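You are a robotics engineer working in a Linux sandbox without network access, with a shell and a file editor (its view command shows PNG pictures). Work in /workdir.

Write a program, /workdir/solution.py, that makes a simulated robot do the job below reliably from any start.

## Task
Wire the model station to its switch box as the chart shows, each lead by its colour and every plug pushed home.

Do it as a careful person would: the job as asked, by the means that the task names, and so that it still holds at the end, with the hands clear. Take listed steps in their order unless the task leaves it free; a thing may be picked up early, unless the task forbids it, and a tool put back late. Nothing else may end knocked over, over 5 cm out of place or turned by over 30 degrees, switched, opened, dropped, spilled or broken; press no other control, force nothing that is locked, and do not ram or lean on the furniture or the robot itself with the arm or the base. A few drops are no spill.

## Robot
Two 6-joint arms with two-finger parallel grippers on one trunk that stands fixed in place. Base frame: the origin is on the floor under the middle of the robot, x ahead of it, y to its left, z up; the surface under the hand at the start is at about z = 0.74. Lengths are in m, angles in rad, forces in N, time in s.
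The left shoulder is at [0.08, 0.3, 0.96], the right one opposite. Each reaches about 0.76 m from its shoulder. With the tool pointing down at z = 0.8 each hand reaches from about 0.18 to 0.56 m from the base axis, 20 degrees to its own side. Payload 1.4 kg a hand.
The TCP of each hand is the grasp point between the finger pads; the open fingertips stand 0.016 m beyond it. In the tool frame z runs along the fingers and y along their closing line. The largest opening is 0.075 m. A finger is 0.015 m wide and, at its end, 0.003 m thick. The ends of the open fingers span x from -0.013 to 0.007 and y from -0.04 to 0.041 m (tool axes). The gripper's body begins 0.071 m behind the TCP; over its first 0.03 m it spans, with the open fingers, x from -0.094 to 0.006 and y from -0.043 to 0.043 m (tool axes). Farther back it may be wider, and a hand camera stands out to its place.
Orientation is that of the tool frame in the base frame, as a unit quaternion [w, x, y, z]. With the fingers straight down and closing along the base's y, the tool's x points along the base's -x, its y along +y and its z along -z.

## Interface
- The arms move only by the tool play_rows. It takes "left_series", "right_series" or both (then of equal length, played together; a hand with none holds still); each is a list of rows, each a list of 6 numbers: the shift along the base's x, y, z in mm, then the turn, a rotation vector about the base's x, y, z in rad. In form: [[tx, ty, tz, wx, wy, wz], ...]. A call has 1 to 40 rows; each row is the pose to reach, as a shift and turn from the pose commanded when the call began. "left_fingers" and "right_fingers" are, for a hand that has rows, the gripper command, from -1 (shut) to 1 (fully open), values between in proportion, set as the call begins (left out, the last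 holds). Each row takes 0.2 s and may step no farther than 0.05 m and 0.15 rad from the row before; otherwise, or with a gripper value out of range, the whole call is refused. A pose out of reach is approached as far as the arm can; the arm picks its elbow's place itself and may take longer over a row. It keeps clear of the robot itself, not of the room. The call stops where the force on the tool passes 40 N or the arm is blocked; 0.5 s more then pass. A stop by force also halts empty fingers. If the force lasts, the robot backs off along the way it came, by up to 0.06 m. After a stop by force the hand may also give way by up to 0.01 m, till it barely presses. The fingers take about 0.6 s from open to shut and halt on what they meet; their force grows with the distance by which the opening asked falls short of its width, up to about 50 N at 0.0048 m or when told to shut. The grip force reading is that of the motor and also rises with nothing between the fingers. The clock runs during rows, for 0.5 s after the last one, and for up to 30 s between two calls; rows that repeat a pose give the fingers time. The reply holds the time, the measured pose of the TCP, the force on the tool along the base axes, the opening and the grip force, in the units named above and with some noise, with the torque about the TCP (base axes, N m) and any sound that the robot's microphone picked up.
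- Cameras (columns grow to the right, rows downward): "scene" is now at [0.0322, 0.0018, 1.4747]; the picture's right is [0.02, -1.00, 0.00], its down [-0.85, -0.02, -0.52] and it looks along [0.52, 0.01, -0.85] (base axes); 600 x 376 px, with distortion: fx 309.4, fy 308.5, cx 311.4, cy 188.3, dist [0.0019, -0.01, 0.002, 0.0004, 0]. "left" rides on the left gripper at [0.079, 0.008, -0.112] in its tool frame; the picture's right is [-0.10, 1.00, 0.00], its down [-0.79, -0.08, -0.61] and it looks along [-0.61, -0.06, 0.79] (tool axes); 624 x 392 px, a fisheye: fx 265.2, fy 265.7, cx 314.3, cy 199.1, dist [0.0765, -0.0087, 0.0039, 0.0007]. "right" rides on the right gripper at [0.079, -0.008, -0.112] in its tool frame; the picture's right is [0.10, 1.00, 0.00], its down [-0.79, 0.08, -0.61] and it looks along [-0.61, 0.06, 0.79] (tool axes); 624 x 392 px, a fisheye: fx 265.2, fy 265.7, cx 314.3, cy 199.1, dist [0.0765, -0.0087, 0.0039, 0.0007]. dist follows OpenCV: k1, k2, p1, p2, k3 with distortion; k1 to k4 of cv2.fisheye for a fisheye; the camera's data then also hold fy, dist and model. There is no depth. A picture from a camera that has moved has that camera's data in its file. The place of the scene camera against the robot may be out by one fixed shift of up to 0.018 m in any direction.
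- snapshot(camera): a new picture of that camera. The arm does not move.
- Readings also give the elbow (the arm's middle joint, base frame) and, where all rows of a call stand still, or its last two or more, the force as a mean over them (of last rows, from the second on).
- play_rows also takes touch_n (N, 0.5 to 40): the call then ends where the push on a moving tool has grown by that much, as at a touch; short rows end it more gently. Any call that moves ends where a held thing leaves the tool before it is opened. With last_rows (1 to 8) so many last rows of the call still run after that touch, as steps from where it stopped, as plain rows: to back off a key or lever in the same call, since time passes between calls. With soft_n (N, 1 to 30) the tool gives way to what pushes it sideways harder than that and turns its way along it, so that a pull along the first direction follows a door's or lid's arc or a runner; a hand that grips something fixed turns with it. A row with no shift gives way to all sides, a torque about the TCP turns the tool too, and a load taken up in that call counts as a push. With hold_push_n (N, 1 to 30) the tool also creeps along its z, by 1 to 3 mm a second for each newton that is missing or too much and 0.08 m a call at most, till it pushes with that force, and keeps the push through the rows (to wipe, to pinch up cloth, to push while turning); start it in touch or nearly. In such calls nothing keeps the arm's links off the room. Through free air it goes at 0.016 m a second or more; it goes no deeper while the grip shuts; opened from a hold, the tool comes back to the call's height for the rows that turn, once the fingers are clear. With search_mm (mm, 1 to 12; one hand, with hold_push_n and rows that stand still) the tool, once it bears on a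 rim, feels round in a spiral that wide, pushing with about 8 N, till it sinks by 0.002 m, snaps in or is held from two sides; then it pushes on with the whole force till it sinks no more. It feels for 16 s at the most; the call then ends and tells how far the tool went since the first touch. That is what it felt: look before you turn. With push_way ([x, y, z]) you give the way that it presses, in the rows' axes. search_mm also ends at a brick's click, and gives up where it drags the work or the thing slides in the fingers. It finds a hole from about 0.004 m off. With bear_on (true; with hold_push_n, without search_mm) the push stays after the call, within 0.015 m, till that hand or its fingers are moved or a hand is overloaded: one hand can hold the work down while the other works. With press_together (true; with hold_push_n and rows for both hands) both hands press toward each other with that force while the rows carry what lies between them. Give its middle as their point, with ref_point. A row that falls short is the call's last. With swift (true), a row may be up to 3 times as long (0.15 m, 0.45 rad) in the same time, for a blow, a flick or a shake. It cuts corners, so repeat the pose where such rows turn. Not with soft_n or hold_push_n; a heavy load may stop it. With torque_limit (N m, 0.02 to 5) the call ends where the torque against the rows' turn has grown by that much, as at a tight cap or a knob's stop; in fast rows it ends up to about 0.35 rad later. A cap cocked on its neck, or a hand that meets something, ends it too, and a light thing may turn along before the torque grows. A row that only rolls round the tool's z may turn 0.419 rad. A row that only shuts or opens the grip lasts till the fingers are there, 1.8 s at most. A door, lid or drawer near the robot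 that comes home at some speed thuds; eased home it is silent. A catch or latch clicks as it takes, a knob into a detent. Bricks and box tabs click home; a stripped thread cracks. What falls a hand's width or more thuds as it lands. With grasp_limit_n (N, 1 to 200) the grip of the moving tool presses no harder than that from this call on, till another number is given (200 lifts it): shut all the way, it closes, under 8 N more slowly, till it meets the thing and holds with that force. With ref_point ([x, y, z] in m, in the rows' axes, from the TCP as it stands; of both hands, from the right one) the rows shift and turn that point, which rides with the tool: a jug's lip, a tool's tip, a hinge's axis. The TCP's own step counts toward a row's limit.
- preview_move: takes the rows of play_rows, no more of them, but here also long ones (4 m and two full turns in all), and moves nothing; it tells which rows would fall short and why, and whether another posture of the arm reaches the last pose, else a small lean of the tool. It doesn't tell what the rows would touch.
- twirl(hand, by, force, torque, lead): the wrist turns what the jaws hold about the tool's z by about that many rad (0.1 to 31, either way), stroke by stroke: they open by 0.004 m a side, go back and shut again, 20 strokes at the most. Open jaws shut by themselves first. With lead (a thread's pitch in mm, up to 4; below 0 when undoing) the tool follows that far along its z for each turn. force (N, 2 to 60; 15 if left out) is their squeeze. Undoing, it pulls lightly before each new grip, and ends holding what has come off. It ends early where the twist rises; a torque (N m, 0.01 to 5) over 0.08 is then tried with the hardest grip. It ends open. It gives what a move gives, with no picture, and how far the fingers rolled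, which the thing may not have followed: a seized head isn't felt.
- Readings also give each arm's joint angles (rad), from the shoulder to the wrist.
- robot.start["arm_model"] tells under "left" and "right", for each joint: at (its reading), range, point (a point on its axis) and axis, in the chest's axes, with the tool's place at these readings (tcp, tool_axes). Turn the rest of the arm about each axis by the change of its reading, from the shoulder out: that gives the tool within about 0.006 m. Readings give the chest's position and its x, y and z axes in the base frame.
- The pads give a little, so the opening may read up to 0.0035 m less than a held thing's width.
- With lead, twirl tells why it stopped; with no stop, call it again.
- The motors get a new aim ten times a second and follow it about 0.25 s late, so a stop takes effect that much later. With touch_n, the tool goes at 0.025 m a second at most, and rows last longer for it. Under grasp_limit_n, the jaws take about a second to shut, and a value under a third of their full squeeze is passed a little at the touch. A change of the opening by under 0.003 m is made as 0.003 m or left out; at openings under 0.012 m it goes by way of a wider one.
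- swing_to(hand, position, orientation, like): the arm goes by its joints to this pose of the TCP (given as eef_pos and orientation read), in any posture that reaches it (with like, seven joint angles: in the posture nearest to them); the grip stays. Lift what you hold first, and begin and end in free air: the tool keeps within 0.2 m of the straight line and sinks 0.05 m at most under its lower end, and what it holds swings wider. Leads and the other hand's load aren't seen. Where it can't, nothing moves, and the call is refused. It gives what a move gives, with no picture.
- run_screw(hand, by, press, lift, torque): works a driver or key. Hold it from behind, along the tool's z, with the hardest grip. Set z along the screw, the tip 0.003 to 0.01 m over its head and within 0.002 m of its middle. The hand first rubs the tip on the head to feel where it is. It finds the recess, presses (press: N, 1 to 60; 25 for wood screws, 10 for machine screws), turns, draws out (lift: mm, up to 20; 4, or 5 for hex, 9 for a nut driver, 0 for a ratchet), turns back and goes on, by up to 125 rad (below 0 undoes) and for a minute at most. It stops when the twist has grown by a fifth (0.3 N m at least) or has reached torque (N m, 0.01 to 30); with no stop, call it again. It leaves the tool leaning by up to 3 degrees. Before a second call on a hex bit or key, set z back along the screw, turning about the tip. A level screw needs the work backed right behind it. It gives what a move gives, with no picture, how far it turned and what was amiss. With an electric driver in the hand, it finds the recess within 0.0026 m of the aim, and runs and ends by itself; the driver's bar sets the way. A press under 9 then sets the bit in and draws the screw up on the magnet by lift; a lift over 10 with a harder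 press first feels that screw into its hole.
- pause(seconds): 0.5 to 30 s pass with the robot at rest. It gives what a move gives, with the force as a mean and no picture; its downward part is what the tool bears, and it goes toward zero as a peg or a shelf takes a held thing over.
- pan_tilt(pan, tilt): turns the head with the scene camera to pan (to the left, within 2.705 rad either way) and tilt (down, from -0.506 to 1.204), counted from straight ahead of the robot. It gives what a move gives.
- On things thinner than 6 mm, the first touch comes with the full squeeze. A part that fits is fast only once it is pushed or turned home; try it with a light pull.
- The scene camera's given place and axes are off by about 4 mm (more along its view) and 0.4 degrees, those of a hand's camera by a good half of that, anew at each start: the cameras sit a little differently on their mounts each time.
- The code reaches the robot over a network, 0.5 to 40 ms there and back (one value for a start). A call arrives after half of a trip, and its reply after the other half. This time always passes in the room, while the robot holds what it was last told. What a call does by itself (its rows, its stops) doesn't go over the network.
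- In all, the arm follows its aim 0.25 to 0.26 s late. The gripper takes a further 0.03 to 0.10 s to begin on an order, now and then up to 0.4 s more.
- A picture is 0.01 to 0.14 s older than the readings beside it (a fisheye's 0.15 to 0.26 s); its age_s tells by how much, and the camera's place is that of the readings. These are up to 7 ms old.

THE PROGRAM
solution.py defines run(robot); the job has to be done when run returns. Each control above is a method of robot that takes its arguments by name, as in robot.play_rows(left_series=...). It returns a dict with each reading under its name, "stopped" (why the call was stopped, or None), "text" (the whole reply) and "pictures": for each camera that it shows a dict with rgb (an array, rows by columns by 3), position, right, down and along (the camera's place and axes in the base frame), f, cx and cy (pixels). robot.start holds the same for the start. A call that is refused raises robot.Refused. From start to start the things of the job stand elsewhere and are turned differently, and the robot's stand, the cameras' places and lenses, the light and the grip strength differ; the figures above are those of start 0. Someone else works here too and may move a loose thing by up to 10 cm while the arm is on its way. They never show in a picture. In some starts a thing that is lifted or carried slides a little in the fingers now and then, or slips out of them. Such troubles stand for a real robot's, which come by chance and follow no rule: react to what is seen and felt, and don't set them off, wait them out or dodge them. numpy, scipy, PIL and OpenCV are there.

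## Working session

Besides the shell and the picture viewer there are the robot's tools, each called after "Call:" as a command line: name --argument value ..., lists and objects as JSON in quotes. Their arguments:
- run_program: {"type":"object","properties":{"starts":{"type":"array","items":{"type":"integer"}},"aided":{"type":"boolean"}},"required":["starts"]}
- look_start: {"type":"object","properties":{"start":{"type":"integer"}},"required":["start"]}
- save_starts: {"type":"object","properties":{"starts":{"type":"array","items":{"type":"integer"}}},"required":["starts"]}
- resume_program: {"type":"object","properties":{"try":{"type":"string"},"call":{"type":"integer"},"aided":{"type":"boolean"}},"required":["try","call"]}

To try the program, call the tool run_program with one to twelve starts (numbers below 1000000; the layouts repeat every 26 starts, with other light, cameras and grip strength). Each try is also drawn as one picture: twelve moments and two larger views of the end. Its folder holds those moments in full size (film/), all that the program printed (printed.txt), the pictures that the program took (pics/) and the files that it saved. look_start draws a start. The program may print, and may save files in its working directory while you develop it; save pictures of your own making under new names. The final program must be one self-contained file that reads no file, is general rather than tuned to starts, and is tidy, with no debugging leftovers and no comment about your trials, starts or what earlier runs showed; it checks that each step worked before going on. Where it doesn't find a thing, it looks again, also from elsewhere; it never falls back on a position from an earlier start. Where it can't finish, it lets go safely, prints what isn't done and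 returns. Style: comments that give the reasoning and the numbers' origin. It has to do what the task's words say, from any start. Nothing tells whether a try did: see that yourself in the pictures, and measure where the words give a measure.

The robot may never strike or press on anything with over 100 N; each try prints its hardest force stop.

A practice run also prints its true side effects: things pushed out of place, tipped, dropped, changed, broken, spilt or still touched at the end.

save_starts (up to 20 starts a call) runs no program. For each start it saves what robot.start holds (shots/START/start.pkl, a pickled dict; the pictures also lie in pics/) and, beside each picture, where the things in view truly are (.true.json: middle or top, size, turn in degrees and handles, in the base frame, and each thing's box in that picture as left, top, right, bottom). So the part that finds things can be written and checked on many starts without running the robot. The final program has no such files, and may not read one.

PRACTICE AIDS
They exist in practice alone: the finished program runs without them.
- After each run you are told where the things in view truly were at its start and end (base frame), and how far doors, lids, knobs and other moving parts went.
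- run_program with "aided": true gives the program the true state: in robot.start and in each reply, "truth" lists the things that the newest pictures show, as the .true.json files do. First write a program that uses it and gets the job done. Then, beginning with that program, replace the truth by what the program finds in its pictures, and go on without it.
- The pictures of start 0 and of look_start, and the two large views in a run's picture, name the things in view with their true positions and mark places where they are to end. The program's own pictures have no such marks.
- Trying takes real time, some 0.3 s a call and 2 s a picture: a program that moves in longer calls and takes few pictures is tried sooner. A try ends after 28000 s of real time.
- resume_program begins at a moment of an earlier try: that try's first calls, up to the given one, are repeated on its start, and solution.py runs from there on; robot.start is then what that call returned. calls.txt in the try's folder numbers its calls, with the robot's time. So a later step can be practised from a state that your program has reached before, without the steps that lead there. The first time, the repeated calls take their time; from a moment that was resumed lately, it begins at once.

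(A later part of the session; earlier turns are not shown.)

View /workdir/v/a.png

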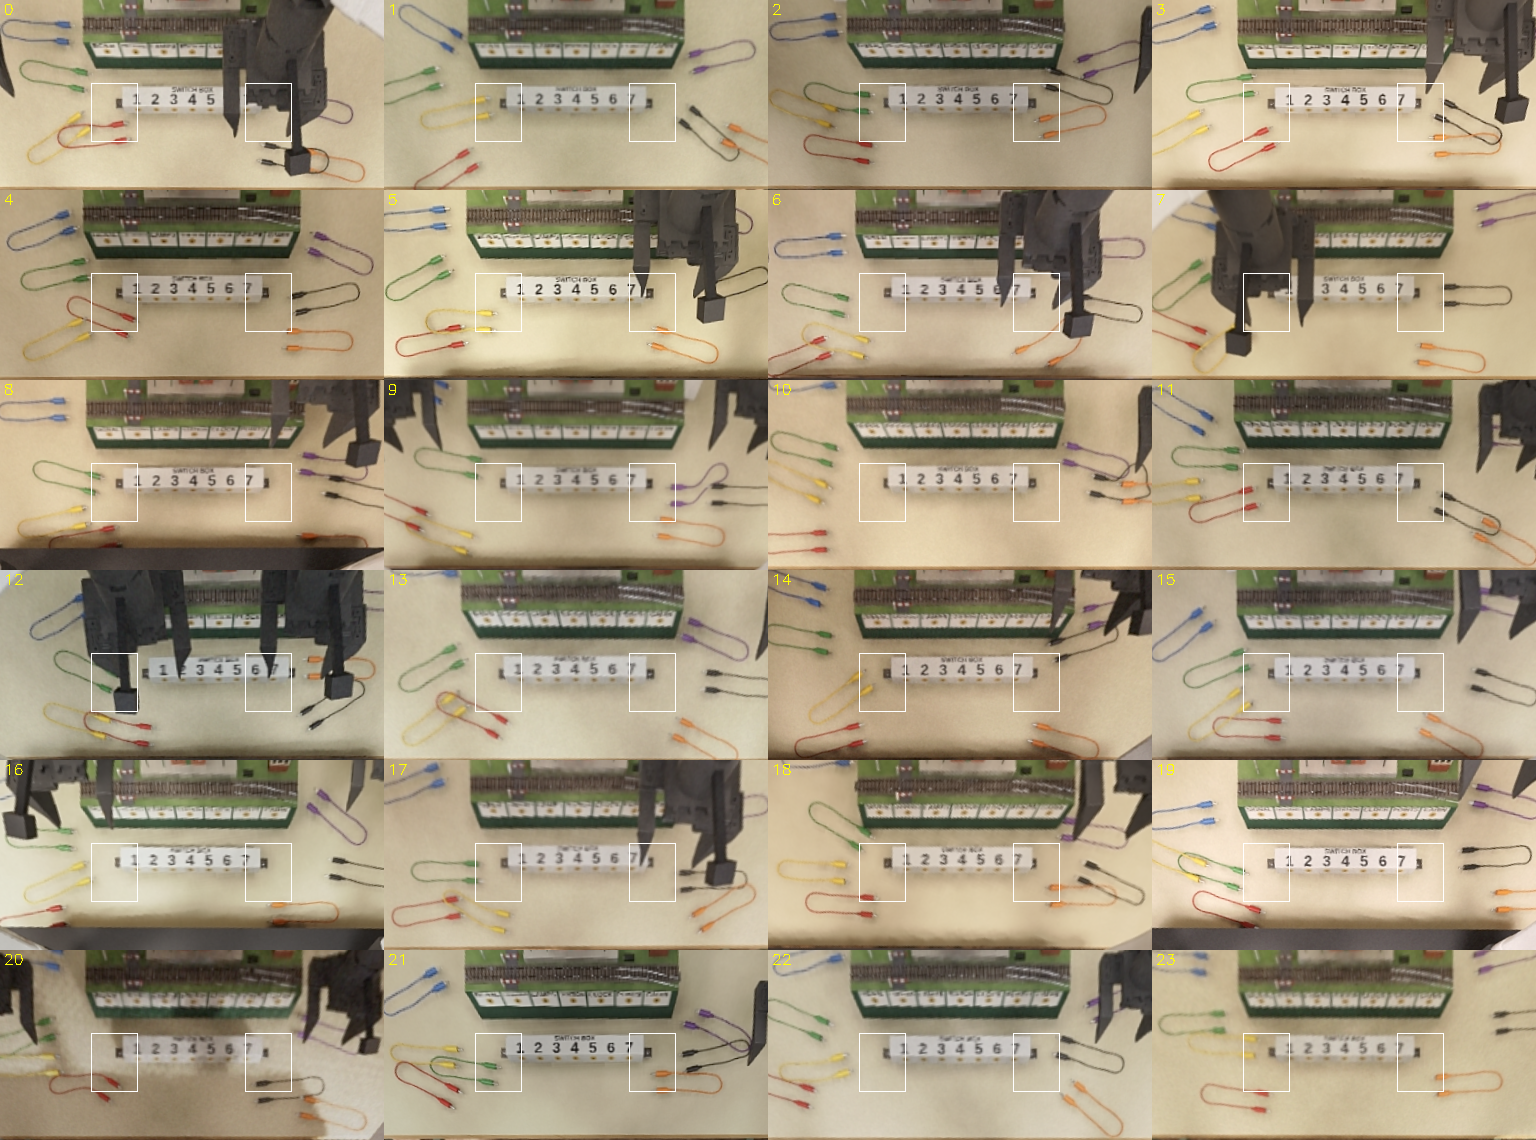

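```bash
cd /workdir && grep -E "^[0-9]+ (grip|push|eased|poke)|^!|STOP" runs/014_start21/dev.txt | cut -c1-150 | head -150
```

```text
52 grip green (0 1) left body 0.008 [35.0 0.0 10.0] True [0.4143 0.3214 0.7460] (0 0 0 0 0 0)
92 poke [0.0000 0.0000] [-0.4656 -0.5793 0.4107] [1.8 1.6 1.1] [5.0 2.1 1.4] 0.5456 [-6.3 0.4 -3.4]
93 push 11 [9.2 2.1 1.3] [-8.6 0.3 -3.7] 
94 push 14 [13.9 2.5 1.0] [-15.0 1.7 -0.9] : snap
95 eased [13.8 1.6 0.5] 0.0111 : snap
99 grip green (1) left body 0.008 [35.0 0.0 0.0] True [0.4656 0.3031 0.7460] (0 0 12 12 0 0)
142 poke [0.0000 0.0000] [-1.7 0.4 -1.3] [5.3 1.2 0.7] [9.1 1.6 0.5] 1.711 [-13.3 1.7 0.7]
143 push 11 [10.0 1.7 0.5] [-15.1 2.3 0.2] 
144 push 14 [11.9 1.6 0.7] [-15.6 1.7 -0.4] 
145 eased [12.7 0.9 0.6] 0.0111 
153 push 8 [12.8 2.2 0.2] [-8.1 1.4 -0.7] 
154 push 12 [13.0 2.7 -0.7] [-21.4 6.4 0.4] 
155 push 16 [15.1 2.4 0.4] [-12.2 -1.7 0.5] : snap
156 eased [14.7 0.9 -0.4] 0.0111 : snap
161 grip orange (0 1) right body 0.008 [35.0 0.0 0.0] True [0.4436 -0.0925 0.7460] (0 0 0 0 0 0)
203 poke [0.0000 0.0000] [-1.2 -0.5 0.6] [4.3 -0.2 -0.1] [8.8 0.3 -1.4] 1.786 [-8.3 -2.1 -0.8]
204 push 11 [13.5 0.3 -1.3] [-12.4 -1.9 0.5] : snap
205 eased [14.6 -0.8 -0.6] 0.0107 : snap
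209 grip orange (1) right body 0.008 [35.0 0.0 10.0] True [0.3917 -0.0628 0.7460] (0 0 1 1 0 0)
249 poke [0.0000 0.0000] [-0.2 0.0 1.6] [4.2 0.4 -0.6] [7.8 0.7 -1.0] 0.3353 [-8.6 0.3 -0.2]
250 push 11 [9.4 1.2 -1.1] [-11.9 0.2 2.6] 
251 push 14 [12.5 1.4 -1.4] [-15.9 -0.4 0.4] : snap
252 eased [12.1 0.9 -0.7] 0.0111 : snap
256 grip black (0 1) right body 0.008 [35.0 0.0 0.0] True [0.4576 -0.1654 0.7460] (0 0 0 0 0 0)
299 poke [0.0000 0.0000] [-0.5847 0.7914 0.3835] [4.5 0.4 -0.4] [8.8 0.5 -0.7] 0.3608 [-9.5 -0.4 -0.1]
300 push 11 [9.6 0.8 -1.2] [-12.1 0.3 0.9] 
301 push 14 [12.1 1.0 -1.2] [-13.6 0.8 -0.2] 
302 eased [13.0 -0.2 -0.7] 0.0107 
310 push 8 [11.6 0.6 -0.4] [-8.5 0.3 -0.3] 
311 push 12 [11.8 0.6 -0.8] [-15.2 -3.6 0.8] : snap
312 eased [12.5 -0.3 0.2] 0.0115 : snap
316 grip black (1) left body 0.008 [35.0 0.0 0.0] True [0.4785 -0.1390 0.7460] (0 0 0 0 0 0)
359 poke [0.0000 0.0000] [-0.2 0.2 1.3] [1.3 1.1 -1.0] [1.3 1.1 -1.0] 1.27 [-7.0 0.5 1.1]
370 poke [0.0000 -0.5000] [-0.1542 -0.4041 -0.8814] [4.4 1.2 0.3] [8.4 1.6 0.3] 1.27 [-11.8 2.2 0.2]
371 push 11 [9.4 1.7 0.2] [-14.9 1.5 0.3] 
372 push 14 [10.2 1.8 0.3] [-16.1 2.1 2.3] 
373 eased [10.4 1.2 0.1] 0.0107 
381 push 8 [11.1 1.7 0.1] [-7.6 1.1 0.5] 
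382 push 12 [11.1 2.0 0.1] [-12.9 1.4 -0.3] 
383 push 16 [13.1 2.0 0.6] [-14.4 -0.5 -3.1] 
384 push 19 [14.9 2.2 0.4] [-17.8 0.8 -1.0] : snap
385 eased [14.7 0.1 -0.1] 0.0107 : snap
389 grip yellow (0 1) left body 0.008 [35.0 0.0 0.0] True [0.5073 0.3919 0.7460] (0 0 1 2 0 0)
433 poke [0.0000 0.0000] [-1.5 0.2 -0.3] [1.1 1.2 0.7] [1.1 1.2 0.7] 1.425 [-4.9 1.2 -0.9]
444 poke [-0.5000 1.0000] [-1.2 -0.8 1.4] [5.5 1.3 -0.0] [9.8 1.8 0.1] 1.425 [-7.8 -0.2 -1.8]
445 push 11 [13.4 2.0 -0.1] [-11.2 1.1 -1.4] : snap
446 eased [13.1 0.5 -0.4] 0.0107 : snap
450 grip yellow (1) left body 0.008 [35.0 0.0 0.0] True [0.4034 0.3047 0.7460] (0 0 0 0 0 0)
490 poke [0.0000 0.0000] [-0.3 -0.4 1.1] [4.6 0.0 0.4] [8.1 0.3 0.4] 0.2193 [-8.3 -0.4 -1.8]
491 push 11 [9.5 0.2 0.4] [-15.6 0.4 -0.8] 
492 push 14 [13.5 0.4 0.7] [-11.3 -0.9 -1.4] : snap
493 eased [13.7 -0.3 0.0] 0.0107 : snap
498 grip purple (0 1) right body 0.008 [35.0 0.0 0.0] True [0.5891 -0.1966 0.7460] (0 0 0 0 0 0)
544 poke [0.0000 0.0000] [-1.0 -0.1 1.8] [1.8 0.8 -0.7] [1.8 0.8 -0.7] 1.599 [-6.7 -1.0 -2.2]
555 poke [0.0000 -0.5000] [-1.3 -0.0 -0.5] [4.3 1.2 -0.7] [7.8 1.4 -1.1] 1.599 [-9.7 -1.6 -0.6]
556 push 11 [8.3 1.5 -1.4] [-13.3 -0.2 -0.1] 
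557 push 14 [9.0 1.9 -1.6] [-14.6 1.2 2.3] 
558 eased [9.6 0.7 -0.8] 0.0107 
566 push 8 [9.3 0.9 -0.5] [-8.3 0.2 0.9] 
567 push 12 [9.2 1.0 -1.0] [-14.5 0.1 1.4] 
568 push 16 [10.5 1.4 -1.0] [-14.2 1.1 1.6] 
569 push 19 [10.7 1.5 -1.2] [-21.7 -1.4 0.4] 
570 push 22 [10.6 1.7 -1.5] [-23.1 -0.9 1.1] 
571 eased [10.9 0.6 0.0] 0.0115 
579 push 10 [11.2 0.6 -1.0] [-10.4 -0.9 0.1] 
580 push 16 [10.7 1.0 -1.6] [-17.1 0.4 0.4] 
581 push 22 [10.9 1.4 -1.6] [-20.0 1.7 -2.7] 
582 eased [11.4 0.6 -0.4] 0.0115 
590 push 10 [10.9 0.9 -0.8] [-10.3 1.4 -0.1] 
591 push 16 [10.8 1.4 -1.1] [-15.8 0.9 0.6] 
592 push 22 [10.6 1.6 -1.5] [-20.1 0.6 -0.3] 
593 eased [11.5 -0.2 0.0] 0.0115 
!597 purple: the plug does not snap home
!603 purple: the cord is caught
605 grip purple (0 1) right body 0.008 [35.0 0.0 0.0] True [0.4385 -0.0058 0.7460] (0 0 12 12 0 0)
641 poke [0.0000 0.0000] [-0.2 -1.5 1.5] [0.3697 -0.6006 -0.5021] [0.3697 -0.6006 -0.5021] 0.9775 [-6.5 -0.3 0.8]
651 poke [0.0000 -0.5000] [0.4126 0.7255 -0.8420] [1.7 0.9 -2.8] [1.7 0.9 -2.8] 0.9775 [-7.3 -2.7 0.2]
661 poke [0.0000 0.5000] [-1.5 -0.3 0.1] [0.3576 0.1399 -0.3902] [0.3576 0.1399 -0.3902] 0.9775 [-5.9 -1.0 1.0]
671 poke [1.0 1.5] [-0.7 1.2 1.0] [0.5 2.0 0.8] [0.5 2.0 0.8] 0.9775 [-7.3 -1.3 0.6]
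682 poke [-0.5 -2.0] [0.0 -0.4 -2.1] [3.4 0.7 -3.0] [4.5 1.2 -3.2] 0.9775 [-9.2 -0.5 0.3]
692 poke [0.0 2.5] [-1.3 -0.3 1.9] [0.3 -0.8 1.7] [0.3 -0.8 1.7] 0.9775 [-8.7 -1.3 1.3]
703 poke [-1.5 -0.5] [-0.1860 -0.7521 -0.8517] [2.5 0.8 -2.2] [4.8 1.3 -2.2] 0.9775 [-10.0 -2.2 1.4]
714 poke [1.5 -2.0] [0.5 1.6 -2.6] [4.2 1.0 -1.7] [4.4 1.4 -1.9] 0.9775 [-9.4 -2.1 -0.3]
724 poke [1.0 3.0] [-1.7 1.4 2.6] [0.2548 0.8847 0.6248] [0.2548 0.8847 0.6248] 0.9775 [-7.7 -0.1 0.7]
734 poke [-2.0 -0.5] [-0.9 -2.5 -1.1] [0.1 -2.4 -1.9] [0.1 -2.4 -1.9] 0.9775 [-6.5 1.5 1.6]
!735 purple: the pin does not find the hole
751 grip purple (0 1) right body 0.008 [35.0 0.0 0.0] True [0.5189 -0.1547 0.7459] (0 0 0 0 0 0)
796 poke [0.0000 0.0000] [0.3 0.6 2.5] [6.1 1.0 -0.6] [9.2 1.2 -1.3] 1.644 [-10.2 -2.1 0.0]
797 push 11 [10.5 1.5 -1.9] [-10.6 0.3 1.1] 
798 push 14 [10.7 1.6 -1.9] [-16.2 -1.5 -1.4] 
799 eased [11.6 0.6 -0.6] 0.0107 
807 push 8 [11.5 0.0 -0.9] [-7.9 0.6 0.9] 
808 push 12 [11.9 0.2 -0.9] [-11.3 1.0 1.5] 
809 push 16 [12.3 0.5 -1.2] [-16.3 -0.4 0.2] 
810 push 19 [12.2 0.6 -1.7] [-18.6 0.4 -0.6] 
811 push 22 [12.1 0.8 -1.9] [-22.0 0.5 -0.2] 
812 eased [12.0 0.7 -0.2] 0.0115 
820 push 10 [11.9 0.7 -0.8] [-10.6 0.4 -0.8] 
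821 push 16 [12.0 1.2 -1.6] [-20.0 -3.0 0.8] 
822 push 22 [12.0 1.7 -1.9] [-23.7 -0.1 0.2] 
823 eased [11.7 0.8 0.2] 0.0115 
828 push 10 [12.0 0.5 -1.0] [-10.1 0.1 0.5] 
829 push 16 [12.3 0.8 -1.5] [-14.2 1.8 0.7] 
830 push 22 [12.0 0.9 -1.9] [-22.0 0.2 0.2] 
831 eased [12.8 -0.6 -0.2] 0.0115 
!837 purple: the plug does not snap home
!843 purple: the cord is caught
848 grip blue (0 1) left body 0.008 [35.0 10.0 0.0] True [0.6398 0.4447 0.7460] (0 0 0 1 0 0)
!850 blue: out of reach
850 grip blue (0 1) left body 0.008 [40.0 10.0 20.0] True [0.6728 0.4642 0.7459] (0 0 1 3 0 0)
901 poke [0.0000 0.0000] [0.1 -0.4 1.7] [5.1 0.9 0.7] [9.6 1.3 0.9] 0.9632 [-7.1 0.5 -1.2]
902 push 11 [14.5 1.7 0.9] [-10.2 -0.6 -1.5] : snap
903 eased [14.4 0.8 -0.1] 0.0111 : snap
911 grip blue (1) left body 0.008 [35.0 0.0 0.0] True [0.4673 0.3455 0.7459] (0 0 1 1 0 0)
951 poke [0.0000 0.0000] [-0.1220 -0.1936 0.4197] [5.4 1.8 0.5] [9.4 2.7 0.9] 0.6752 [-6.7 -0.9 -1.4]
952 push 11 [11.4 2.8 0.6] [-13.1 -0.1 -1.7] 
953 push 14 [12.8 2.7 0.4] [-18.1 -0.1 -0.5] 
954 eased [12.6 1.8 0.2] 0.0111 
962 push 8 [12.7 2.6 0.1] [-7.0 1.4 -1.6] 
963 push 12 [13.9 2.8 0.2] [-12.5 0.2 -0.5] : snap
964 eased [13.5 0.3 -0.4] 0.0111 : snap
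968 grip red (0 1) left body 0.008 [35.0 0.0 20.0] True [0.3640 0.4094 0.7460] (0 0 0 0 12 12)
1009 poke [0.0000 0.0000] [0.3 -0.5 1.7] [3.7 0.6 0.6] [8.0 0.9 0.5] 1.087 [-8.7 0.0 0.1]
1010 push 11 [9.3 1.4 0.4] [-12.7 0.8 1.3] 
1011 push 14 [9.6 1.4 0.6] [-14.2 0.7 -1.3] 
1012 eased [9.4 -0.5 0.2] 0.0111 
1020 push 8 [9.6 1.2 0.1] [-8.0 0.8 2.4] 
1021 push 12 [9.8 1.3 0.5] [-12.9 -0.1 2.2] 
1022 push 16 [10.9 1.8 0.6] [-19.7 1.3 0.8] 
1023 push 19 [14.2 1.9 0.7] [-19.4 0.2 0.1] : snap
1024 eased [14.0 -0.1 -0.0] 0.0115 : snap
1028 grip red (1) left body 0.008 [35.0 0.0 0.0] True [0.3281 0.3917 0.7460] (0 0 0 0 0 0)
1070 poke [0.0000 0.0000] [0.2 0.2 1.9] [4.3 1.4 0.4] [9.4 2.2 0.4] 0.1642 [-7.7 0.3 -1.7]
1071 push 11 [12.7 2.3 0.1] [-12.1 0.1 -1.4] 
1072 push 14 [14.5 2.2 0.4] [-14.2 -0.1 -0.7] : snap
1073 eased [14.2 0.3 -0.3] 0.0107 : snap
1078 grip purple (0 1) right body 0.008 [35.0 0.0 10.0] True [0.4242 -0.0424 0.7459] (0 0 0 0 11 11)
!1116 purple: the plug does not meet the face where it should
1129 grip purple (0 1) right body 0.008 [35.0 0.0 0.0] True [0.4368 -0.0916 0.7459] (0 0 0 0 0 0)
!1170 purple: the plug does not meet the face where it should
1185 grip purple (0 1) right body 0.008 [35.0 0.0 0.0] True [0.4925 -0.0949 0.7459] (0 0 0 1 0 0)
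1226 poke [0.0000 0.0000] [-7.9 10.8 -1.0] [0.4 11.8 0.6] [0.4 11.8 0.6] 0.6807 [-7.5 1.5 0.1]
1236 poke [0.0000 0.0000] [-5.2 9.6 0.2] [-0.0 12.0 -2.0] [-0.0 12.0 -2.0] 0.6807 [-7.1 2.8 2.3]
1246 poke [0.0000 0.0000] [-5.5 7.3 1.1] [0.2 11.0 -1.1] [0.2 11.0 -1.1] 0.6807 [-7.2 2.7 2.4]
1256 poke [0.0000 0.0000] [-3.7 1.5 -3.3] [0.2 2.7 -2.3] [0.2 2.7 -2.3] 0.6807 [-7.8 0.4 0.1]
1266 poke [0.0000 0.0000] [-0.0459 0.4794 0.9324] [0.9 1.6 -0.6] [0.9 1.6 -0.6] 0.6807 [-7.5 0.3 2.8]
1276 poke [0.0000 -1.0000] [-0.9 0.6 -1.1] [0.1 0.9 -2.8] [0.1 0.9 -2.8] 0.6807 [-7.0 0.0 -0.1]
1286 poke [-1.0000 0.0000] [-1.5 -0.7 0.6] [0.0 -0.1 -1.5] [0.0 -0.1 -1.5] 0.6807 [-8.4 -2.3 1.2]
1296 poke [-1.0 -1.5] [0.3 -0.7 -1.8] [-0.1 -0.0 -2.2] [-0.1 -0.0 -2.2] 0.6807 [-6.4 -0.6 1.0]
1307 poke [0.0 2.5] [-0.1 -0.5 5.0] [5.2 2.1 1.4] [8.7 2.4 0.0] 0.6807 [-9.8 -0.3 -0.1]
```

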